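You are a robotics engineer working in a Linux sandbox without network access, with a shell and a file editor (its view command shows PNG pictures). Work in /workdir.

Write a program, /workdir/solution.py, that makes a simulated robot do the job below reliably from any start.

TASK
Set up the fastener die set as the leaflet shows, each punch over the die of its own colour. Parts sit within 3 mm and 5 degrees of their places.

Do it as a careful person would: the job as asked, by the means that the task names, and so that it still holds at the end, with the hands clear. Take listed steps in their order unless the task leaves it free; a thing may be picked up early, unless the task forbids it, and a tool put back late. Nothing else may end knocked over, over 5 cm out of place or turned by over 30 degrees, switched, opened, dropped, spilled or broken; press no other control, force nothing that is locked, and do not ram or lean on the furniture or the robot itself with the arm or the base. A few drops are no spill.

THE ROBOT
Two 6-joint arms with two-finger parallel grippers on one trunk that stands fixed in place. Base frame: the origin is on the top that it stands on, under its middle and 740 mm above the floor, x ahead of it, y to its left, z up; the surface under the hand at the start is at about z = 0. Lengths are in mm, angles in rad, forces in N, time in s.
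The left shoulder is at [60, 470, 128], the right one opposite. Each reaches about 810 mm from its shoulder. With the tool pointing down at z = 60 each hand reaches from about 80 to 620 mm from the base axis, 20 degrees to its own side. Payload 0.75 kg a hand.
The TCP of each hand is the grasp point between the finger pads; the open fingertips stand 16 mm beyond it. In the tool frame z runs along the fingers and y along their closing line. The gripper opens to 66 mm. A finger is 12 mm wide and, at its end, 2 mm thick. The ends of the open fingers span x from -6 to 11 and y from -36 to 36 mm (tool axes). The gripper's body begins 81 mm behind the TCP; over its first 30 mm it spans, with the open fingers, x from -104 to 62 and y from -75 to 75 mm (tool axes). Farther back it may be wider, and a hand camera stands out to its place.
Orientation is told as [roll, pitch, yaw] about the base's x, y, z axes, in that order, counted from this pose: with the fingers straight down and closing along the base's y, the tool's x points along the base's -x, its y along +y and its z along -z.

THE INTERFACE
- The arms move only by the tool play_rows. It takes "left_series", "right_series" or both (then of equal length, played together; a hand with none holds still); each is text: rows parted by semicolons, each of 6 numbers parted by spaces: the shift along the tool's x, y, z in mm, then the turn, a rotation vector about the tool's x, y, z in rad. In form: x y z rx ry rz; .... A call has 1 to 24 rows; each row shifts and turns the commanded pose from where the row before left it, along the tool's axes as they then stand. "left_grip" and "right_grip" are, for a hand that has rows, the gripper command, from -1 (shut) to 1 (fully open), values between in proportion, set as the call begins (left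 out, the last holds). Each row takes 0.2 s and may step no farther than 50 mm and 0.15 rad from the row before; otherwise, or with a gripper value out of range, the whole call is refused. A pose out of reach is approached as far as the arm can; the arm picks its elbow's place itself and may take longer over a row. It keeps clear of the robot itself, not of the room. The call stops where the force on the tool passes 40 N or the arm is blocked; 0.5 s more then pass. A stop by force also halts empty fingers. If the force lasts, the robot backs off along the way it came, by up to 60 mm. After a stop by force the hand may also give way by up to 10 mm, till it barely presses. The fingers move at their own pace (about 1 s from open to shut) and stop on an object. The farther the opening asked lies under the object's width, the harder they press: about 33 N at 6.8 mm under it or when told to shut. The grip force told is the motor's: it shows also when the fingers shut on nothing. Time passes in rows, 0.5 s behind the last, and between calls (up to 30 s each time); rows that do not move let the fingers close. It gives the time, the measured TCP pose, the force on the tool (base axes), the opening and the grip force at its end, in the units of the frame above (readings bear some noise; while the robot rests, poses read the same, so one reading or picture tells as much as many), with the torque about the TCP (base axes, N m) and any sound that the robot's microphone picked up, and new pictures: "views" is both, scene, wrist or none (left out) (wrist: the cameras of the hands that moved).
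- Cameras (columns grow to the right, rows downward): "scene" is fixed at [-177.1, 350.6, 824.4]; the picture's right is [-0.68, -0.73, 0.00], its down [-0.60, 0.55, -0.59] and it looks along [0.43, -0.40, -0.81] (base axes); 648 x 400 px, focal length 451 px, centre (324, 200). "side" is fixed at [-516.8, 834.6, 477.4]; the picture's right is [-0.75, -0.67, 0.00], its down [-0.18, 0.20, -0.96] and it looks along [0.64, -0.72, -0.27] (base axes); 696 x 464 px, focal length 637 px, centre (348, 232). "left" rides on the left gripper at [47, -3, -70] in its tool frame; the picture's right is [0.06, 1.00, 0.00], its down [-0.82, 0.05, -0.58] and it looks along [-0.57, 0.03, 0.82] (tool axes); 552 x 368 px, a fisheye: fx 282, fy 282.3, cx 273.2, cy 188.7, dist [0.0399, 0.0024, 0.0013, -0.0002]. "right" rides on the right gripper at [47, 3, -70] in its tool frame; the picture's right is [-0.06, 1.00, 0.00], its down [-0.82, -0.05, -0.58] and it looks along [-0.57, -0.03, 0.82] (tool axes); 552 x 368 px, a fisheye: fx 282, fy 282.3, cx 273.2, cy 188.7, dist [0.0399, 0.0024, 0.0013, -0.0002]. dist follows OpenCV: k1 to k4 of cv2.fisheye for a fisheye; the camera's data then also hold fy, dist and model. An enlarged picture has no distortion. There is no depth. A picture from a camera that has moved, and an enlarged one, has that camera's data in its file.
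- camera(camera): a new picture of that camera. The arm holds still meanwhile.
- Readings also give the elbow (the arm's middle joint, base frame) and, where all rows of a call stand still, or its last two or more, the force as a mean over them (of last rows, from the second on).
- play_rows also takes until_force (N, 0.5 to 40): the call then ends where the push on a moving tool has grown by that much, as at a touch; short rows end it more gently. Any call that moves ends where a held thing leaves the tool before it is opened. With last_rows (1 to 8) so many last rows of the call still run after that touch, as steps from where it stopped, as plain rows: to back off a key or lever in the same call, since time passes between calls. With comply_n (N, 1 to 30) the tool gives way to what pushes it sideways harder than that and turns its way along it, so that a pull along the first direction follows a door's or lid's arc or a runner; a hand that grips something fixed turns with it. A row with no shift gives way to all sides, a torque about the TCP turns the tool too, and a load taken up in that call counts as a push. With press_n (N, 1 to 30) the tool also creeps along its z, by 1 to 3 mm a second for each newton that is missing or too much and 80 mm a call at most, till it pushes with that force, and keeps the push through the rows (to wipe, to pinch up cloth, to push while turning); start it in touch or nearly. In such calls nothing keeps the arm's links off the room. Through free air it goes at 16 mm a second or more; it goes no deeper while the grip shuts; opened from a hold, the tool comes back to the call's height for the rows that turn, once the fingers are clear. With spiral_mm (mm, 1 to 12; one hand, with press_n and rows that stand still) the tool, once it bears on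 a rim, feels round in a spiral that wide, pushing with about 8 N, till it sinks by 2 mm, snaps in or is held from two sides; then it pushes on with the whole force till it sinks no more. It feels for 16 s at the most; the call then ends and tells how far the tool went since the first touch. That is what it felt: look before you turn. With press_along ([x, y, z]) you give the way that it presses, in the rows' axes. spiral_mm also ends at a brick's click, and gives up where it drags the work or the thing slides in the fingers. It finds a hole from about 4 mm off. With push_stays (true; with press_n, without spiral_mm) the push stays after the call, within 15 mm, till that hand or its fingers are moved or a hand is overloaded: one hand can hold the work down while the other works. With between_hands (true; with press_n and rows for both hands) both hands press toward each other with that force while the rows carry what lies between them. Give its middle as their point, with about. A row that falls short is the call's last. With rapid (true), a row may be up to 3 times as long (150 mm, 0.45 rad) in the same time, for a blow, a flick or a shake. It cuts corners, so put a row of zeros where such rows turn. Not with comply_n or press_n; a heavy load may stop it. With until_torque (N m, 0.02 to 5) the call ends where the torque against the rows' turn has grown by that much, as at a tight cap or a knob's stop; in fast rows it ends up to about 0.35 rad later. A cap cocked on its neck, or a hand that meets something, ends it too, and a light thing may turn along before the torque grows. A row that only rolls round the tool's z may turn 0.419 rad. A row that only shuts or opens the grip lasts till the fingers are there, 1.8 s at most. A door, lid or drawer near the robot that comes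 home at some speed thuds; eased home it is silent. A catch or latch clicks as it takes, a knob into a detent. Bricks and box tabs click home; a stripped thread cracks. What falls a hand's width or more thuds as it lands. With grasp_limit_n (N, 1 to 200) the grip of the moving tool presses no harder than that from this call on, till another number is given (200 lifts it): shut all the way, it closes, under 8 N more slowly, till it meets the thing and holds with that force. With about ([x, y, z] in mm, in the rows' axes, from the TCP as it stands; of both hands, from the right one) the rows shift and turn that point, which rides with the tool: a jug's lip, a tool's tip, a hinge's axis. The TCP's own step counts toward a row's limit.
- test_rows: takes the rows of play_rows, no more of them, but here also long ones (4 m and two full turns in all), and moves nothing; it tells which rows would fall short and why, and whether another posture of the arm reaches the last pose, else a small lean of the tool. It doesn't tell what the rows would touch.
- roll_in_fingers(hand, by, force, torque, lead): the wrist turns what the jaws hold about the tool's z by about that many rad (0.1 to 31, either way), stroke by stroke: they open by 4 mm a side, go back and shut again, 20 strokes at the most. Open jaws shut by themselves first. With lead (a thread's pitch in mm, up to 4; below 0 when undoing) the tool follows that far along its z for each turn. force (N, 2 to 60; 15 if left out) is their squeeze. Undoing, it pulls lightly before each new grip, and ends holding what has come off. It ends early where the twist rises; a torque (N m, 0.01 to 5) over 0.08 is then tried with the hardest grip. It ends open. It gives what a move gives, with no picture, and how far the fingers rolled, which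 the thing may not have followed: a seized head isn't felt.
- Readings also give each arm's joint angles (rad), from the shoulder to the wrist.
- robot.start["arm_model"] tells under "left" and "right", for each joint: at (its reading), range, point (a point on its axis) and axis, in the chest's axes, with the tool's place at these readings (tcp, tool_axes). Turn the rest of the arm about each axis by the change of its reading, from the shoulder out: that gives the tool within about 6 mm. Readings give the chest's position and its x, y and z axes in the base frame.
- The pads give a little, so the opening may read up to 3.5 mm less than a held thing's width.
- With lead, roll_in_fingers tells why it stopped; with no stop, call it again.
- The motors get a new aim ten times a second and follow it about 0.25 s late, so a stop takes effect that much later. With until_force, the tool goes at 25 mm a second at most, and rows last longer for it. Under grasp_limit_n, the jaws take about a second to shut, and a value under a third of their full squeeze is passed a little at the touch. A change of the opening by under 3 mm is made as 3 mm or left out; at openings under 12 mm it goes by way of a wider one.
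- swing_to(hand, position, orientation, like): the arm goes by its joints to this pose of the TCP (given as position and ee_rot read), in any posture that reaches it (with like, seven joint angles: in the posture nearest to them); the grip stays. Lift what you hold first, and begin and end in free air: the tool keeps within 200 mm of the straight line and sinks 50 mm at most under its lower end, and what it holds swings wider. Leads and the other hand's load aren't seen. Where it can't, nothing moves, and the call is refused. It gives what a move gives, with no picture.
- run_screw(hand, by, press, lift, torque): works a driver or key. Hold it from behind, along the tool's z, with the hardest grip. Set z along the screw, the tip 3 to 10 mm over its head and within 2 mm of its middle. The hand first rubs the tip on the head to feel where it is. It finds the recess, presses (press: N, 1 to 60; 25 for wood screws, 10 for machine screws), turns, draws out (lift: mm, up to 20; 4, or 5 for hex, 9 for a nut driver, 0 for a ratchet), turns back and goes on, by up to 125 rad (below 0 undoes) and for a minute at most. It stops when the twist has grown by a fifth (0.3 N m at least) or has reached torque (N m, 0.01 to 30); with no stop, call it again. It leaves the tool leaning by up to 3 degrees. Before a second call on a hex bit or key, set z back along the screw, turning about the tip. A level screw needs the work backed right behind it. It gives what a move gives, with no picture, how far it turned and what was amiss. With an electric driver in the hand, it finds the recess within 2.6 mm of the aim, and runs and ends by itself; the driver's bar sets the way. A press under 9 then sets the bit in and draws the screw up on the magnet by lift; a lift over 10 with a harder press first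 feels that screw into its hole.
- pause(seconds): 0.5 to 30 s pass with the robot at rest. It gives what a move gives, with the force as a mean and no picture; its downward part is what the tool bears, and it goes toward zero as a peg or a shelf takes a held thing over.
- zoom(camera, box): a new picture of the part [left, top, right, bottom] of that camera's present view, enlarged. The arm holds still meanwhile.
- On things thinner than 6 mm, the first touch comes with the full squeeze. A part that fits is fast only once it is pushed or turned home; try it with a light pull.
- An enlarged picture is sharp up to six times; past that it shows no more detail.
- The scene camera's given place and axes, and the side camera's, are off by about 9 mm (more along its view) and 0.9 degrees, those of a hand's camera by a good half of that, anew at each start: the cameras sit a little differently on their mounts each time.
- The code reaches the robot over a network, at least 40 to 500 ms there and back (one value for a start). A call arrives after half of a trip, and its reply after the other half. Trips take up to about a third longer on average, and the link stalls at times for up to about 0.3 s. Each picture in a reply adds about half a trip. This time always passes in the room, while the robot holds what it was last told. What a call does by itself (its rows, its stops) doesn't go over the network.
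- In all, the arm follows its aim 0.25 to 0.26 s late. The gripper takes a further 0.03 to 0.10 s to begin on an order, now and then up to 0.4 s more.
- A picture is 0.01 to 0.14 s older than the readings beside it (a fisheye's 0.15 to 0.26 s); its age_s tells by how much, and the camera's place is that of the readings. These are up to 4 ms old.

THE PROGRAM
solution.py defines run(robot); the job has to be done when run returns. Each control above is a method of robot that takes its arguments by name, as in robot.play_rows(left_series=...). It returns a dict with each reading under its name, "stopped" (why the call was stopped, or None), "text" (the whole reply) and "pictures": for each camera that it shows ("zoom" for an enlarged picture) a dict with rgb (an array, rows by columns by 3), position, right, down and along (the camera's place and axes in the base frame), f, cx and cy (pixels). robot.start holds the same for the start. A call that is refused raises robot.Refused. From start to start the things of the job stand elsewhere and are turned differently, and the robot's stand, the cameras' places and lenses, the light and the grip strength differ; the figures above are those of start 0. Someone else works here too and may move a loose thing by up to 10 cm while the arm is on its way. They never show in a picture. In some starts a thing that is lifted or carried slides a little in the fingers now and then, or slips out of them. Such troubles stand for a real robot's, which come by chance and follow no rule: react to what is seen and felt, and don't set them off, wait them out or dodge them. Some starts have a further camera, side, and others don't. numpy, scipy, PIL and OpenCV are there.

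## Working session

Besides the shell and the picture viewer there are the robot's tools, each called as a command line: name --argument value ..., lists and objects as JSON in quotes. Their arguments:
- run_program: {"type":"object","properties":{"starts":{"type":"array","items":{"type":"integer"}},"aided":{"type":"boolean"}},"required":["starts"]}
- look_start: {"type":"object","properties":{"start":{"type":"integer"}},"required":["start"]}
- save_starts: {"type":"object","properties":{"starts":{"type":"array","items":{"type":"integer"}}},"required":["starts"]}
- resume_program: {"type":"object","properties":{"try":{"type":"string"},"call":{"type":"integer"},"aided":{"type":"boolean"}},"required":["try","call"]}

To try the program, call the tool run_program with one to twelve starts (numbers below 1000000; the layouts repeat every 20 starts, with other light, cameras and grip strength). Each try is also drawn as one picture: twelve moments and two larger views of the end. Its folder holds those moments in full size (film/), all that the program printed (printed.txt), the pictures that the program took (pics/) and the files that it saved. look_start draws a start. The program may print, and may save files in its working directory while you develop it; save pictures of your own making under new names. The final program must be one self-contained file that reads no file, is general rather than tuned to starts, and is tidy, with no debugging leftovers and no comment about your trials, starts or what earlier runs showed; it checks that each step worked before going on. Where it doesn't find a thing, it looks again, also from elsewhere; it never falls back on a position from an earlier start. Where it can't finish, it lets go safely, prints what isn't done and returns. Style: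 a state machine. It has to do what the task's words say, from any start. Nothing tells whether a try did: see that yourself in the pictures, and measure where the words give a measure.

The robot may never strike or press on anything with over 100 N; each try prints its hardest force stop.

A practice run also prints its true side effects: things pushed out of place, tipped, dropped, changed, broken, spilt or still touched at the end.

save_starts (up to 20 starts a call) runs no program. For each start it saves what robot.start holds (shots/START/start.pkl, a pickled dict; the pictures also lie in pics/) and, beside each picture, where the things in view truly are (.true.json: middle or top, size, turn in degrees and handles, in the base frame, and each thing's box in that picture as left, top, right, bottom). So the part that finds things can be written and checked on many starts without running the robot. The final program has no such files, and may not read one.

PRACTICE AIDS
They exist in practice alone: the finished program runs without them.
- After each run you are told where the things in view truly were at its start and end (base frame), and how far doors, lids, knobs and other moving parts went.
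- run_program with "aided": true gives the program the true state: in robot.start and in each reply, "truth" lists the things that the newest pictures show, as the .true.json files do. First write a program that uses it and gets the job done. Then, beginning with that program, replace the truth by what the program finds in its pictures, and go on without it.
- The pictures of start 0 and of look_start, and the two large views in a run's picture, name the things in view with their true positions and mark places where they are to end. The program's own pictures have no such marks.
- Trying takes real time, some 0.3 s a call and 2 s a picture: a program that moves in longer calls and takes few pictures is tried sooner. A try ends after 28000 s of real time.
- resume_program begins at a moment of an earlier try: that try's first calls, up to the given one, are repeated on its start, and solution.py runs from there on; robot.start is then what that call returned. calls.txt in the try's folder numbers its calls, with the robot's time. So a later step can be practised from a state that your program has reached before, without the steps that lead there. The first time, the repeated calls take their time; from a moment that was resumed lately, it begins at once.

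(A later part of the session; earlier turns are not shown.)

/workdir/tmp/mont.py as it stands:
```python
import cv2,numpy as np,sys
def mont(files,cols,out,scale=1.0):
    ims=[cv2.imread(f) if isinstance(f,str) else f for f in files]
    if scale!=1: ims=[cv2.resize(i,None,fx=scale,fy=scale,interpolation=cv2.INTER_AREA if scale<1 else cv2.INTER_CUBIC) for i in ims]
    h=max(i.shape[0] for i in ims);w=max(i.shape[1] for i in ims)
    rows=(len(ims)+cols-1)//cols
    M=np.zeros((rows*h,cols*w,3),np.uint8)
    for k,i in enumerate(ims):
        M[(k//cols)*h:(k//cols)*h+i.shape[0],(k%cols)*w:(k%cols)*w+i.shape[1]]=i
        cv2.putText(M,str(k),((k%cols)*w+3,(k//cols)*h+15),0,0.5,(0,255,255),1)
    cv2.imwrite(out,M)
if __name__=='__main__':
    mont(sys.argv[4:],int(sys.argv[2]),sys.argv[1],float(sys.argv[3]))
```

View /workdir/tmp/m0.png

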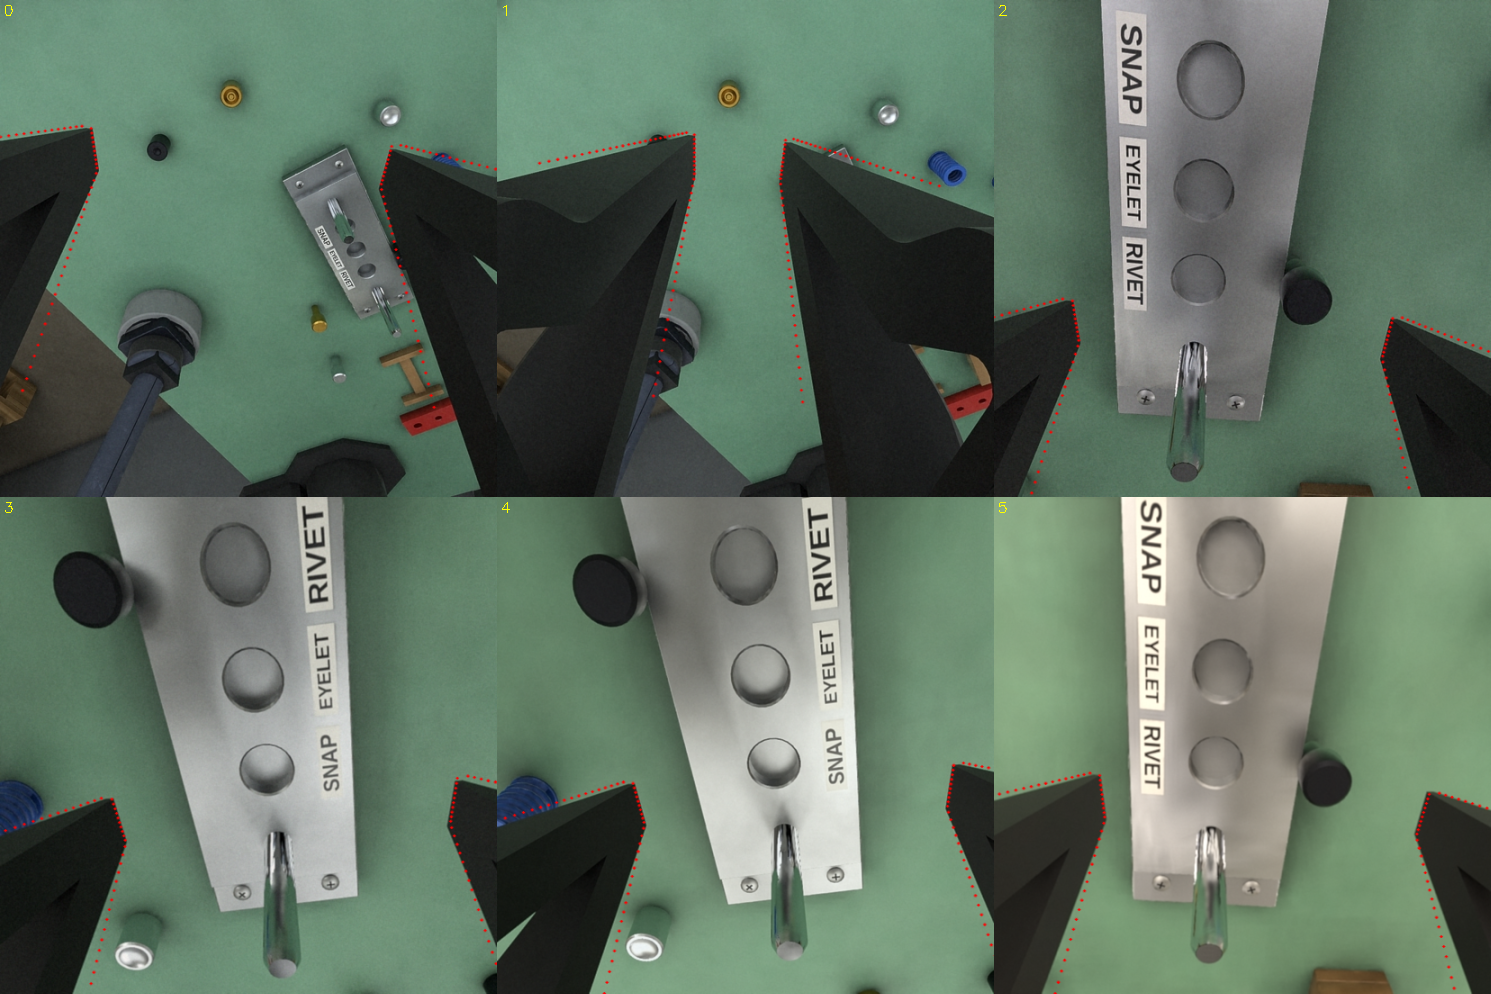

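```bash
cd /workdir && ls -la . src dev tmp runs && cat src/10_geom.py src/20_view.py
```

```text
.:
total 48
drwxr-xr-x  9 agent agent 4096 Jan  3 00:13 .
drwxr-xr-x 22 root  root  4096 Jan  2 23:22 ..
drwxr-xr-x  2 agent agent 4096 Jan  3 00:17 dev
drwxr-xr-x  2 agent agent 4096 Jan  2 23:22 pics
drwxr-xr-x  8 agent agent 4096 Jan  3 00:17 runs
drwxr-xr-x 22 agent agent 4096 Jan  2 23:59 shots
-rw-r--r--  1 agent agent 4893 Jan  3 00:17 solution.py
drwxr-xr-x  2 agent agent 4096 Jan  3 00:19 src
drwxr-xr-x  3 agent agent 4096 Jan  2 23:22 start0
drwxr-xr-x  2 agent agent 4096 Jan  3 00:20 tmp

dev:
total 32
drwxr-xr-x 2 agent agent 4096 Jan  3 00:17 .
drwxr-xr-x 9 agent agent 4096 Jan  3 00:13 ..
-rw-r--r-- 1 agent agent 1363 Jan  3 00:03 cam.py
-rw-r--r-- 1 agent agent 2443 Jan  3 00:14 dl.py
-rw-r--r-- 1 agent agent 1468 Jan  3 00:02 e1.py
-rw-r--r-- 1 agent agent 1575 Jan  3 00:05 e2.py
-rw-r--r-- 1 agent agent 2044 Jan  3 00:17 e3.py
-rw-r--r-- 1 agent agent 2849 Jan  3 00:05 explib.py

runs:
total 32
drwxr-xr-x 8 agent agent 4096 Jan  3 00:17 .
drwxr-xr-x 9 agent agent 4096 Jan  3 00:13 ..
drwxr-xr-x 4 agent agent 4096 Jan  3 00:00 002_start8
drwxr-xr-x 4 agent agent 4096 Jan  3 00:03 003_start0
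drwxr-xr-x 4 agent agent 4096 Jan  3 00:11 004_start0
drwxr-xr-x 4 agent agent 4096 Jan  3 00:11 004_start20
drwxr-xr-x 4 agent agent 4096 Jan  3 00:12 004_start40
drwxr-xr-x 4 agent agent 4096 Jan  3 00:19 005_start0

src:
total 36
drwxr-xr-x 2 agent agent  4096 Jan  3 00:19 .
drwxr-xr-x 9 agent agent  4096 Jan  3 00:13 ..
-rw-r--r-- 1 agent agent  1729 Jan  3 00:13 10_geom.py
-rw-r--r-- 1 agent agent 10058 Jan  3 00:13 20_view.py
-rw-r--r-- 1 agent agent  1121 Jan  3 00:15 30_models.py
-rw-r--r-- 1 agent agent  6205 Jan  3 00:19 40_arm.py

tmp:
total 6260
drwxr-xr-x 2 agent agent    4096 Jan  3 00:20 .
drwxr-xr-x 9 agent agent    4096 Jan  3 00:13 ..
-rw-r--r-- 1 agent agent    1575 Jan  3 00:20 a.py
-rw-r--r-- 1 agent agent    1648 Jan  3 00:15 b.py
-rw-r--r-- 1 agent agent    2285 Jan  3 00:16 c.py
-rw-r--r-- 1 agent agent     776 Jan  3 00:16 d.py
-rw-r--r-- 1 agent agent 2237606 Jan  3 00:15 fits.pkl
-rw-r--r-- 1 agent agent 1881108 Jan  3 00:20 m0.png
-rw-r--r-- 1 agent agent 2252767 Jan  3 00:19 m1.png
-rw-r--r-- 1 agent agent     717 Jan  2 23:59 mont.py
-rw-r--r-- 1 agent agent    1129 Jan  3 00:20 mounts.pkl
import itertools

import cv2
import numpy as np
from scipy.spatial.transform import Rotation

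# ---------------------------------------------------------------- geometry

EX, EY, EZ = np.eye(3)
DEG = np.pi / 180


def unit(v):
    v = np.asarray(v, float)
    return v / np.maximum(np.linalg.norm(v, axis=-1, keepdims=True), 1e-12)


def norm(v):
    return np.linalg.norm(v, axis=-1)


def rot(vector):
    return Rotation.from_rotvec(vector).as_matrix()


def rotvec(matrix):
    return Rotation.from_matrix(matrix).as_rotvec()


def angle(a, b):
    return float(np.arccos(np.clip(unit(a) @ unit(b), -1, 1)))


def heading(yaw):
    return np.array([np.cos(yaw), np.sin(yaw), 0.0])


def turn_onto(a, b):
    """The shortest rotation that takes direction a to direction b."""
    axis = np.cross(a, b)
    if norm(axis) < 1e-9:
        axis = np.cross(a, EX if abs(unit(a)[0]) < 0.9 else EY)
    return rot(unit(axis) * angle(a, b))


def pose(position=(0, 0, 0), rotation=np.eye(3)):
    T = np.eye(4)
    T[:3, :3], T[:3, 3] = rotation, position
    return T


def inv(T):
    return pose(-T[:3, :3].T @ T[:3, 3], T[:3, :3].T)


def apply(T, points):
    return np.asarray(points, float) @ T[:3, :3].T + T[:3, 3]


def nudged(T, change):
    """T shifted by change[:3] and turned about its own origin by change[3:], in its parent's axes."""
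    return pose(T[:3, 3] + change[:3], rot(change[3:]) @ T[:3, :3])


def shifted(T, shift):
    return pose(T[:3, 3] + shift, T[:3, :3])


def change_to(A, B):
    """The change with nudged(A, change) == B."""
    return np.r_[B[:3, 3] - A[:3, 3], rotvec(B[:3, :3] @ A[:3, :3].T)]


def box_corners(low, high):
    return np.array(list(itertools.product(*zip(low, high))), float)


# ---------------------------------------------------------------- pictures and edge fitting

EDGE_HALF = 0.015      # contrast per pixel at which an edge counts half
EDGE_BINS = 8


def camera_pose(picture):
    u, _, v = np.linalg.svd(np.array([picture[k] for k in ("right", "down", "along")], float).T)
    return pose(picture["position"], u @ v)


def sample(image, uv):
    uv = np.asarray(uv, np.float32)
    flat = uv.reshape(-1, 2)
    padded = np.zeros((max(1, -(-len(flat) // 1024)) * 1024, 2), np.float32)
    padded[:len(flat)] = np.clip(flat, -1e4, 1e4)
    out = cv2.remap(image, padded.reshape(-1, 1024, 2), None, cv2.INTER_LINEAR, borderMode=cv2.BORDER_REPLICATE)
    return out.reshape((-1,) + image.shape[2:])[:len(flat)].reshape(uv.shape[:-1] + image.shape[2:])


class View:
    """A picture without distortion, and the pose T of its camera."""

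    def __init__(self, picture, T=None):
        self.rgb = np.ascontiguousarray(picture["rgb"], np.uint8)
        self.T = camera_pose(picture) if T is None else T
        self.f = float(picture["f"])
        self.centre = np.array([picture["cx"], picture["cy"]], float) - 0.5
        self.size = np.array(self.rgb.shape[1::-1])
        self.hidden = np.zeros(self.rgb.shape[:2], np.uint8)
        r, g, b = cv2.split(np.log(cv2.GaussianBlur(self.rgb.astype(np.float32), (0, 0), 0.8) + 25))
        self.tones = cv2.merge([(r + g + b) / 3, g - (r + b) / 2, (r - b) / 2])     # light, green, warm
        self._edge_maps = {}

    def project(self, points):
        q = apply(inv(self.T), points)
        return q[..., :2] / np.maximum(q[..., 2:], 1.0) * self.f + self.centre

    def rays(self, uv):
        n = (np.asarray(uv, float) - self.centre) / self.f
        return unit(np.concatenate([n, np.ones(n.shape[:-1] + (1,))], -1)) @ self.T[:3, :3].T

    def at_height(self, uv, z):
        d = self.rays(uv)
        return self.T[:3, 3] + d * (z - self.T[2, 3]) / np.minimum(d[..., 2:], -1e-3)

    def pixels_per_mm(self, point):
        return self.f / max(apply(inv(self.T), point)[2], 1.0)

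    def shows(self, uv):
        inside = np.all((uv > 2) & (uv < self.size - 3), axis=-1)
        return inside & (sample(self.hidden, uv) == 0)

    def hull_mask(self, points, grow=0):
        """The pixels covered by the convex hull of points."""
        mask = np.zeros_like(self.hidden)
        points = np.asarray(points, float)
        points = points[apply(inv(self.T), points)[:, 2] > 5]
        if len(points) >= 3:
            hull = cv2.convexHull(np.clip(self.project(points), -3e4, 3e4).round().astype(np.int32))
            cv2.fillConvexPoly(mask, hull, 255)
            if grow >= 1:
                cv2.polylines(mask, [hull], True, 255, int(2 * grow))
        return mask

    def hide(self, points, grow=0):
        self.hidden = self.hidden | self.hull_mask(points, grow)

    def edge_maps(self, cell):
        """Coarse maps of edge strength, one for each direction of the edge's normal."""
        if cell not in self._edge_maps:
            small = cv2.GaussianBlur(self.tones, (0, 0), 0.3 * cell)
            gx, gy = (cv2.Sobel(small, cv2.CV_32F, *d) / 8 for d in ((1, 0), (0, 1)))
            xx, yy, xy = (gx * gx).sum(2), (gy * gy).sum(2), (gx * gy).sum(2)
            power = np.hypot(xx - yy, 2 * xy)
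            strength, twice = power / (power + EDGE_HALF ** 2), np.arctan2(2 * xy, xx - yy)
            maps = []
            for k in range(EDGE_BINS):
                layer = strength * np.cos(twice - np.float32(2 * np.pi * k / EDGE_BINS)).clip(-0.3, 1)
                layer[self.hidden > 0] = 0.1
                maps.append(cv2.GaussianBlur(layer, (0, 0), 0.45 * cell)[::cell, ::cell])
            self._edge_maps[cell] = np.array(maps)
        return self._edge_maps[cell]

    def edges_across(self, uv, normals, reach):
        """The strongest edges on the lines through uv along normals: their offsets and strengths."""
        steps = np.arange(-reach - 2, reach + 3)
        along = normals[:, ::-1] * [1, -1]
        lines = uv[:, None] + steps[None, :, None] * normals[:, None]
        tones = sum(sample(self.tones, lines + k * along[:, None]) for k in (-1.5, 0, 1.5)) / 3
        slope = norm(tones[:, 2:] - tones[:, :-2]) / 2
        before, here, after = slope[:, :-2], slope[:, 1:-1], slope[:, 2:]
        peak = (here > before) & (here >= after) & self.shows(lines[:, 2:-2])
        offset = steps[2:-2] + np.clip(0.5 * (after - before) / np.maximum(2 * here - before - after, 1e-9), -1, 1)
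        strength = np.where(peak, here ** 2 / (here ** 2 + EDGE_HALF ** 2), 0)
        best = np.argsort(-strength, axis=1)[:, :5]
        return np.take_along_axis(offset, best, 1), np.take_along_axis(strength, best, 1)


def line_edge(a, b, spacing):
    """Samples along a straight edge: rows of point and direction."""
    a, b = np.array(a, float), np.array(b, float)
    count = max(2, int(norm(b - a) / spacing))
    t = (np.arange(count)[:, None] + 0.5) / count
    return np.hstack([a + t * (b - a), np.tile(unit(b - a), (count, 1))])


def ring_edge(centre, radius, count):
    t = (np.arange(count) + 0.5) * 2 * np.pi / count
    c, s, zero = np.cos(t), np.sin(t), np.zeros(count)
    return np.hstack([np.array(centre) + radius * np.c_[c, s, zero], np.c_[-s, c, zero]])


def rectangle_edge(centre, half_x, half_y, spacing):
    corners = np.array(centre) + np.array([[-1, -1, 0], [1, -1, 0], [1, 1, 0], [-1, 1, 0]]) * [half_x, half_y, 0]
    return np.vstack([line_edge(corners[i - 1], corners[i], spacing) for i in range(4)])


def flank_edges(eye, x, radius, low, high, spacing):
    """The two outlines of an upright cylinder at (x, 0), seen from eye."""
    away = np.hypot(eye[0] - x, eye[1])
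    if away < radius * 1.05:
        return np.zeros((0, 6))
    toward, half = np.arctan2(eye[1], eye[0] - x), np.arccos(radius / away)
    feet = [x * EX + radius * heading(toward + side * half) for side in (-1, 1)]
    return np.vstack([line_edge(foot + low * EZ, foot + high * EZ, spacing) for foot in feet])


def behind_cylinder(points, eye, x, radius, low, high):
    """Which points an upright cylinder at (x, 0) hides from eye."""
    d = eye - points
    p = points[:, :2] - [x, 0]
    rise = np.where(np.abs(d[:, 2]) < 1e-6, 1e-6, d[:, 2])
    t = np.sort([(low - points[:, 2]) / rise, (high - points[:, 2]) / rise], axis=0).clip(0, 1)
    nearest = np.clip(-(p * d[:, :2]).sum(1) / np.maximum((d[:, :2] ** 2).sum(1), 1e-9), t[0], t[1])
    return (t[1] - t[0] > 1e-4) & (norm(p + nearest[:, None] * d[:, :2]) < radius)


class Fit:
    """A model's pose T found in a view. support is the share of its edges that the picture bears out,
    seen the share that lay in sight, and weight the inverse covariance of a change of T."""

    def __init__(self, T, support=0.0, seen=0.0, weight=np.zeros((6, 6))):
        self.T, self.support, self.seen, self.weight = T, support, seen, weight

    @property
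    def score(self):
        return self.support * self.seen + 0.3 * (1 - self.seen)


def project_edges(view, model, T):
    """A model's edge samples in the picture: points, pixels and normals."""
    edges = model(apply(inv(T), view.T[:3, 3]))
    points = apply(T, edges[:, :3])
    uv = view.project(points)
    tangent = unit(view.project(apply(T, edges[:, :3] + 0.05 * edges[:, 3:])) - uv)
    return points, uv, tangent[:, ::-1] * [1, -1]


def refine(view, model, T, spread, blur=4.0, anchor=None):
    """Pull a model onto the picture's edges. The columns of spread are the changes of the pose that are
    to be expected about anchor; blur is how many pixels off T may be."""
    anchor = T if anchor is None else anchor
    spread = np.diag(spread) if np.ndim(spread) == 1 else spread
    x = np.linalg.lstsq(spread, change_to(anchor, T), rcond=None)[0]
    fit = Fit(T)
    for widths in ((blur, blur, 0.7 * blur, 0.5 * blur), (0.5 * blur, 0.35 * blur, 1.2), (1.2, 0.9, 0.9)):
        T = nudged(anchor, spread @ x)
        points, uv, normals = project_edges(view, model, T)
        shown = view.shows(uv)
        if shown.sum() < 8:
            return Fit(T)
        points, uv, normals = points[shown], uv[shown], normals[shown]
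        q = apply(inv(view.T), points)
        pull = np.c_[normals, -(normals * q[:, :2]).sum(1) / q[:, 2]] * (view.f / q[:, 2:]) @ view.T[:3, :3].T
        full = np.hstack([pull, np.cross(points - T[:3, 3], pull)])
        J = full @ spread
        offset, strength = view.edges_across(uv, normals, int(2.5 * widths[0]) + 2)
        step = np.zeros(len(x))
        for width in np.maximum(widths, 0.9):
            near = strength * np.exp(-0.5 * ((offset - (J @ step)[:, None]) / width) ** 2)
            total = near.sum(1)
            aim = (near * offset).sum(1) / (total + 1e-9)
            w = total / (total + 0.15) / (1.5 * width) ** 2
            step = np.linalg.solve(J.T @ (J * w[:, None]) + np.eye(len(x)), J.T @ (w * aim) - x)
        x = x + step
        fit = Fit(nudged(anchor, spread @ x), float(near.max(1).mean()), float(shown.mean()),
                  full.T @ (full * w[:, None]))
    return fit


def slide(view, model, T, reach, cell):
    """The best shifts, of up to reach pixels, of a model's edges over the picture: (score, shift) each."""
    _, uv, normals = project_edges(view, model, T)
    maps = view.edge_maps(cell)
    n = int(reach / cell) + 1
    padded = np.pad(maps, ((0, 0), (2 * n + 1,) * 2, (2 * n + 1,) * 2), constant_values=0.1)
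    at = np.clip(np.round(uv / cell), -n - 1, np.array(maps.shape[:0:-1]) + n).astype(int) + n + 1
    bins = np.round(np.arctan2(normals[:, 1], normals[:, 0]) * EDGE_BINS / np.pi).astype(int) % EDGE_BINS
    total = np.zeros((2 * n + 1,) * 2, np.float32)
    for k, (u, v) in zip(bins, at):
        total += padded[k, v:v + 2 * n + 1, u:u + 2 * n + 1]
    rows, columns = np.nonzero(total >= cv2.dilate(total, np.ones((5, 5), np.uint8)))
    best = np.argsort(-total[rows, columns])[:3]
    return [(total[rows[i], columns[i]] / len(uv), (np.array([columns[i], rows[i]]) - n) * cell) for i in best]
```

```bash
cd /workdir && cat src/30_models.py src/40_arm.py dev/dl.py dev/explib.py dev/e3.py
```

```text
# ---------------------------------------------------------------- the die set

# The die base's frame: x from the SNAP socket to the RIVET socket, y away from the labels, z up from the table.
SOCKET_X = {"snap": -34.0, "eyelet": 0.0, "rivet": 34.0}
POST_X = (-68.0, 68.0)
SOCKET_FLOOR, BASE_TOP, POST_TOP, POST_RADIUS = 12.0, 22.0, 95.0, 5.9


def base_edges(eye):
    flange = rectangle_edge((0, 0, 11.5), 111.75, 35.8, 6)
    edges = [flange[(np.abs(flange[:, 0]) > 90) | (flange[:, 1] * eye[1] > 34 * 34)],
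             rectangle_edge((0, 0, BASE_TOP), 87.8, 33.9, 6)]
    for x in SOCKET_X.values():
        edges += [ring_edge((x, 0, BASE_TOP - 1), 10.75, 24), rectangle_edge((x, -25, BASE_TOP + 0.55), 15, 4.55, 4)]
    for x in POST_X:
        edges += [flank_edges(eye, x, POST_RADIUS, BASE_TOP, POST_TOP - 5, 6), ring_edge((x, 0, POST_TOP), 4.25, 14)]
    edges += [ring_edge((x, y, 13), 4.3, 8) for x in (-100, 100) for y in (-22, 22)]
    edges = np.vstack(edges)
    for x in POST_X:
        edges = edges[~behind_cylinder(edges[:, :3], eye, x, POST_RADIUS - 0.3, BASE_TOP, POST_TOP - 2)]
    return edges


# ---------------------------------------------------------------- the arms

TOOL_DOWN = np.diag([-1.0, 1.0, -1.0])
# How far an arm may differ from its readings: joint zeros, the camera on the hand, the arm on its stand.
ARM_SPREAD = np.r_[0.025, 0.012, 0.015, 0.05, 0.03, 0.06, [5] * 3, [0.007] * 3, [2.5] * 3, [0.008] * 3]


def turns(axis, angles):
    """Rotation matrices about y (axis 1) or z (axis 2)."""
    R = np.zeros(np.shape(angles) + (3, 3))
    i, j = (axis + 1) % 3, (axis + 2) % 3
    R[..., axis, axis] = 1
    R[..., i, i] = R[..., j, j] = np.cos(angles)
    R[..., j, i] = np.sin(angles)
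    R[..., i, j] = -R[..., j, i]
    return R


class Arm:
    """One arm's kinematics. Joint angles are always those of the readings; the 'read' pose is what the robot
    takes them for, and the true pose is where the calibration puts the hand."""

    def __init__(self, name, start):
        model = start["arm_model"][name]
        points = np.array(model["point"])
        upper = points[3] - points[1]
        self.name = name
        self.sign = float(np.sign(model["axis"][0][2]))
        self.shoulder = points[1] + np.round(start["chest position"])
        self.lengths = norm(upper), norm(points[5] - points[3]), norm(model["tcp"] - points[5])
        self.crook = np.arctan2(upper @ heading(self.sign * model["at"][0]), upper[2]) - model["at"][1]
        self.limits = np.delete(model["range"], 2, 0).T
        self.read_mount = inv(self.reading(start)) @ camera_pose(start["pictures"][name])
        self.correct(np.zeros(len(ARM_SPREAD)))
        self.update(start)
        self.aim = self.q.copy()

    def correct(self, errors):
        self.zeros = errors[:6]
        self.mount = nudged(self.read_mount, errors[6:12])
        self.stand = nudged(pose(self.shoulder), errors[12:]) @ pose(-self.shoulder)

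    def reading(self, reply):
        R = Rotation.from_euler("xyz", reply[self.name + "_ee_rot"]).as_matrix() @ TOOL_DOWN
        return pose(reply[self.name + "_position"], R)

    def update(self, reply):
        self.q = self.read_joints(self.reading(reply))
        self.opening = float(reply[self.name + "_opening"])
        self.force = np.array(reply[self.name + "_force"], float)

    def links(self, q):
        """The read poses of the tool, with the places of elbow and wrist."""
        q = np.moveaxis(q, -1, 0)
        swivel = turns(2, self.sign * q[0])
        forearm = swivel @ turns(1, q[1] + q[2])
        elbow = self.shoulder + self.lengths[0] * (swivel @ turns(1, q[1] + self.crook))[..., 2]
        wrist = elbow + self.lengths[1] * forearm[..., 2]
        T = np.zeros(q.shape[1:] + (4, 4))
        T[..., :3, :3] = forearm @ turns(2, self.sign * q[3]) @ turns(1, q[4]) @ turns(2, self.sign * q[5])
        T[..., :3, 3], T[..., 3, 3] = wrist + self.lengths[2] * T[..., :3, 2], 1
        return T, elbow, wrist

    def read_joints(self, T):
        upper, fore, hand = self.lengths
        wrist = T[..., :3, 3] - hand * T[..., :3, 2] - self.shoulder
        span = norm(wrist)
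        swivel, lean = np.arctan2(wrist[..., 1], wrist[..., 0]), np.arccos(wrist[..., 2] / span)
        raised = lean - np.arccos(np.clip((upper ** 2 + span ** 2 - fore ** 2) / (2 * upper * span), -1, 1))
        bent = lean + np.arccos(np.clip((fore ** 2 + span ** 2 - upper ** 2) / (2 * fore * span), -1, 1))
        M = np.swapaxes(turns(2, swivel) @ turns(1, bent), -1, -2) @ T[..., :3, :3]
        return np.stack([self.sign * swivel, raised - self.crook, bent - raised + self.crook,
                         self.sign * np.arctan2(M[..., 1, 2], M[..., 0, 2]), np.arccos(np.clip(M[..., 2, 2], -1, 1)),
                         self.sign * np.arctan2(M[..., 2, 1], -M[..., 2, 0])], -1)

    def tool_at(self, q):
        return self.stand @ self.links(q + self.zeros)[0]

    def joints_for(self, T):
        return self.read_joints(inv(self.stand) @ T) - self.zeros

    @property
    def tool(self):
        return self.tool_at(self.q)

    def slack(self, q):
        """How far the joints are from their ends, from a stretched elbow and from a straight wrist."""
        low = np.maximum(self.limits[0], [-9, -1.0, 0.55, -1.75, 0.25, -9])
        high = np.minimum(self.limits[1], [9, 9, 2.65, 1.75, 9, 9])
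        return np.minimum(q - low, high - q).min(-1)


class Calibration:
    """Learns the arms' errors and the die base's place together, from hand-camera sightings of the base."""

    def __init__(self, arms, base):
        self.arms, self.anchor, self.base = arms, base, base
        self.x = np.zeros(3 + len(ARM_SPREAD) * len(arms))
        self.sightings = {arm: [] for arm in arms}

    def add(self, arm, view, fit):
        """Keep where the base lay as seen from the camera, and how sure that is."""
        noise = 4 * np.linalg.inv(fit.weight + 1e-6 * np.eye(6)) + np.diag([0.15] * 3 + [0.001] * 3) ** 2
        self.sightings[arm].append((view.q, inv(view.T) @ fit.T, np.linalg.inv(np.linalg.cholesky(noise))))
        for _ in range(3):
            misses = self.misses(self.x)
            J = np.array([(self.misses(self.x + 1e-3 * e) - misses).ravel() for e in np.eye(len(self.x))]).T / 1e-3
            step, w = np.zeros_like(self.x), np.ones(misses.size)
            for _ in range(4):
                step = -np.linalg.solve(J.T @ (J * w[:, None]) + np.eye(len(step)), J.T @ (w * misses.ravel()) + self.x)
                w = np.repeat(1 / (1 + ((misses + (J @ step).reshape(-1, 6)) ** 2).sum(1) / 40), 6)
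            self.x = self.x + step
        self.misses(self.x)

    def misses(self, x):
        self.base = nudged(self.anchor, np.array([15 * x[0], 15 * x[1], 0, 0, 0, 0.03 * x[2]]))
        rows = []
        for arm, errors in zip(self.arms, x[3:].reshape(len(self.arms), -1)):
            arm.correct(errors * ARM_SPREAD)
            if self.sightings[arm]:
                q, seen, sureness = (np.array(column) for column in zip(*self.sightings[arm]))
                T = arm.tool_at(q) @ arm.mount @ seen
                miss = np.hstack([T[:, :3, 3] - self.base[:3, 3], rotvec(T[:, :3, :3] @ self.base[:3, :3].T)])
                rows.append(np.einsum("nij,nj->ni", sureness, miss))
        return np.vstack(rows)


import glob,json,pickle,sys,os,time
for _f in sorted(glob.glob('/workdir/src/*.py')): exec(compile(open(_f).read(),_f,'exec'))
sys.path.insert(0,'/workdir/tmp')
from mont import mont
np.set_printoptions(precision=2,suppress=True,linewidth=170)
def loadpic(fn):
    d=json.load(open(fn.replace('.png','.json'))); d['rgb']=cv2.imread(fn)[:,:,::-1]; return d
def zooms(run):
    """(file, last readings, kwargs) for each zoom in an explib log"""
    L=pickle.load(open(run+'/log.pkl','rb')); fs=sorted(glob.glob(run+'/pics/*_zoom.png'),key=lambda f:int(os.path.basename(f).split('_')[0])); out=[]; last=None
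    for n,k,d in L:
        if 'left_position' in d: last=d
        if n=='zoom': out.append((fs[len(out)],last,k))
    return out
def draw(view,model,T,im=None,col=(0,0,255),k=1):
    if im is None: im=cv2.resize(view.rgb[:,:,::-1],None,fx=k,fy=k,interpolation=cv2.INTER_CUBIC)
    for u in project_edges(view,model,T)[1]:
        if abs(u).max()<5000: cv2.circle(im,tuple((((u+.5)*k-.5)*16).round().astype(int).tolist()),16,col,-1,cv2.LINE_AA,4)
    return im
def shapefit(make,params,data,iters=6,spread=[10,10,10,.05,.05,.05],widths=(2,1.5,1.2,1,1,1,1,1,1,1,1,1)):
    """make(params)->model(eye)->(edges,visible mask); data: [[view,T]]"""
    names=list(params)
    for it in range(iters):
        H=np.eye(len(names))*0.5; g=np.zeros(len(names)); sup=[]
        m=make(params)
        def vis(eye):
            e,k=m(eye); return e[k]
        for d in data:
            v=d[0]; f=refine(v,vis,d[1],spread,2); d[1]=T=f.T; sup.append(f.support)
            eye=apply(inv(T),v.T[:3,3]); e,k=m(eye)
            P,uv,n=project_edges(v,vis,T)
            Js=np.array([((v.project(apply(T,make({**params,a:params[a]+.01})(eye)[0][k,:3]))-uv)*n).sum(1)/.01 for a in names]).T
            S=np.diag(spread) if np.ndim(spread)==1 else spread
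            Jp=np.array([((v.project(apply(nudged(T,c*1e-3),e[k,:3]))-uv)*n).sum(1)/1e-3 for c in S.T]).T
            o,s=v.edges_across(uv,n,6); near=s*np.exp(-.5*(o/widths[it])**2); t=near.sum(1); aim=(near*o).sum(1)/(t+1e-9); w=t/(t+.15)
            A=Jp.T@(Jp*w[:,None])+np.eye(Jp.shape[1]); C=Js.T@(Jp*w[:,None]); Ai=np.linalg.inv(A)
            H+=Js.T@(Js*w[:,None])-C@Ai@C.T; g+=Js.T@(w*aim)-C@Ai@(Jp.T@(w*aim))
        st=np.linalg.solve(H,g); params={a:float(params[a]+x) for a,x in zip(names,st)}
    print(np.mean(sup).round(3),{a:round(x,2) for a,x in params.items()})
    return params
import numpy as np, cv2, pickle, time, os
from scipy.spatial.transform import Rotation as Rot
R0=np.diag([-1.,1,-1])
def rpy2R(e): return Rot.from_euler('xyz',e).as_matrix()@R0
def R2rpy(R): return Rot.from_matrix(R@R0).as_euler('xyz')
class X:
    def __init__(s,robot):
        s.r=robot; s.last=robot.start; s.log=[('start',{},s.strip(robot.start))]
        s.cmd={h:(np.array(s.last[h+'_position'],float),rpy2R(s.last[h+'_ee_rot'])) for h in('left','right')}
    def strip(s,r):
        d=dict(r); d['pictures']={k:{a:b for a,b in v.items() if a!='rgb'} for k,v in r.get('pictures',{}).items()}; return d
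    def call(s,name,**k):
        t=time.time()
        r=getattr(s.r,name)(**k); d=s.strip(r); d['wall']=time.time()-t; d['cmd']=dict(s.cmd); s.log.append((name,k,d))
        if 'left_position' in r: s.last=r
        return r
    def pose(s,h): return np.array(s.last[h+'_position'],float),rpy2R(s.last[h+'_ee_rot'])
    def rows(s,h,p,R,step=40,rstep=0.14):
        p0,Ra=s.cmd[h]; p=np.array(p,float)
        rv=Rot.from_matrix(Ra.T@R).as_rotvec()
        n=int(max(1,np.ceil(np.linalg.norm(p-p0)/step),np.ceil(np.linalg.norm(rv)/rstep)))
        out=[]
        for i in range(n):
            Ri=Ra@Rot.from_rotvec(rv*i/n).as_matrix()
            out.append(list(Ri.T@(p-p0)/n)+list(rv/n))
        return out
    def move(s,h,p,R=None,step=40,hold=0,**k):
        if R is None: R=s.cmd[h][1]
        rows=s.rows(h,p,R,step)+[[0]*6]*hold
        s.cmd[h]=(np.array(p,float),R)
        for i in range(0,len(rows),24):
            r=s.call('play_rows',**{h+'_series':'; '.join(' '.join('%.5f'%v for v in q) for q in rows[i:i+24])},**k)
        return r
    def show(s,h,tag=''):
        p,R=s.pose(h)
        print(len(s.log)-1,tag,'t',s.last['t'],'p',p,'err',np.round(p-s.cmd[h][0],1),'rerr',np.round(np.degrees(Rot.from_matrix(R@s.cmd[h][1].T).as_rotvec()),2),'F',s.last[h+'_force'],'open',s.last[h+'_opening'],s.last[h+'_grip_force'],s.last['stopped'])
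    def save(s): pickle.dump(s.log,open('log.pkl','wb'))
FISH=(282.,282.3,273.2,188.7,[0.0399,0.0024,0.0013,-0.0002])
def fishproj(q):
    q=np.asarray(q,float); r=np.hypot(q[...,0],q[...,1])+1e-9; t=np.arctan2(r,q[...,2]); k=FISH[4]
    d=t*(1+k[0]*t**2+k[1]*t**4+k[2]*t**6+k[3]*t**8)
    return np.stack([FISH[0]*d*q[...,0]/r+FISH[2],FISH[1]*d*q[...,1]/r+FISH[3]],-1)
def campose(x,h):
    st=x.r.start; pic=st['pictures'][h]; R=rpy2R(st[h+'_ee_rot']); p=np.array(st[h+'_position'])
    Rc=R.T@np.array([pic['right'],pic['down'],pic['along']]).T; pc=R.T@(np.array(pic['position'])-p)
    p,R=x.pose(h); return p+R@pc,R@Rc
def zoomat(x,h,P,m=20):
    p,R=campose(x,h); uv=fishproj((np.array(P,float).reshape(-1,3)-p)@R)
    b=np.r_[uv.min(0)-m,uv.max(0)+m]; b=np.clip(b,0,[548,364,552,368]); b[2:]=np.maximum(b[2:],b[:2]+4)
    return x.call('zoom',camera=h,box=[int(v) for v in b])
def run(robot):
    x=X(robot); h='left'
    def side(P,r):
        c=robot.start['pictures']['side']; q=np.array([c['right'],c['down'],c['along']])@(np.array(P)-c['position']); u=q[:2]/q[2]*c['f']+[c['cx'],c['cy']]; k=r*c['f']/q[2]
        x.call('zoom',camera='side',box=[int(max(v,0)) for v in(*(u-k),*(u+k))])
    az=np.arctan2(250-834.6,250+516.8)
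    for yaw,g in((az,1),(az,-0.4),(az-np.pi/2,1)):
        x.move(h,[250,250,340],rpy2R([0,0,yaw]),left_grip=g,hold=6)
        side([250,250,385],70); side([250,250,430],120)
    for g in(1,0.4,0,-0.4,-1):
        x.move(h,[250,250,340],left_grip=g,hold=6); x.call('zoom',camera=h,box=[130,80,422,300])
    r=x.call('swing_to',hand=h,position=[300,400,250],orientation=[0,0,0]); x.cmd[h]=(np.array([300.,400,250]),R0); x.show(h)
    for i in range(30): x.move(h,[300,400,250],hold=(i//10)*3,left_grip=1)
    T={t['name']:np.array(t['centre']) for t in robot.start['truth']}
    for h,ns in(('left',['snap die','eyelet die','rivet die','die spring']),('right',['snap punch','eyelet punch','rivet punch','punch plate'])):
        for n in ns:
            c=T[n]; R=rpy2R([0,0,-0.9 if h=='left' else 0.9]); z=115 if n in('rivet punch','eyelet punch') else 75
            x.move(h,[c[0],c[1],160],R); x.move(h,[c[0],c[1],z],R,hold=3); x.call('pause',seconds=.5)
            zoomat(x,h,[c],50 if 'plate' not in n else 170)
            x.move(h,[c[0],c[1],160],R)
        x.move(h,[300,400 if h=='left' else -400,250],R0)
    h='left'; x.move(h,[300,350,50],R0); x.show(h)
    x.move(h,[300,350,-10],step=5,until_force=6); x.show(h,'until'); print(x.last['text'][:150])
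    x.cmd[h]=x.pose(h)
    for i in range(2): x.move(h,x.cmd[h][0]+[0,0,20]); x.show(h)
    x.move(h,x.cmd[h][0]+[0,0,-30]); x.show(h)
    x.move(h,x.cmd[h][0],hold=12,press_n=5); x.show(h,'press')
    x.cmd[h]=x.pose(h)
    x.move(h,x.cmd[h][0],hold=12,press_n=5,spiral_mm=3); x.show(h,'spiral'); print(x.last['text'][:250])
    x.cmd[h]=x.pose(h)
    for i in range(2): x.move(h,x.cmd[h][0]+[0,0,20]); x.show(h)
    x.save()
```

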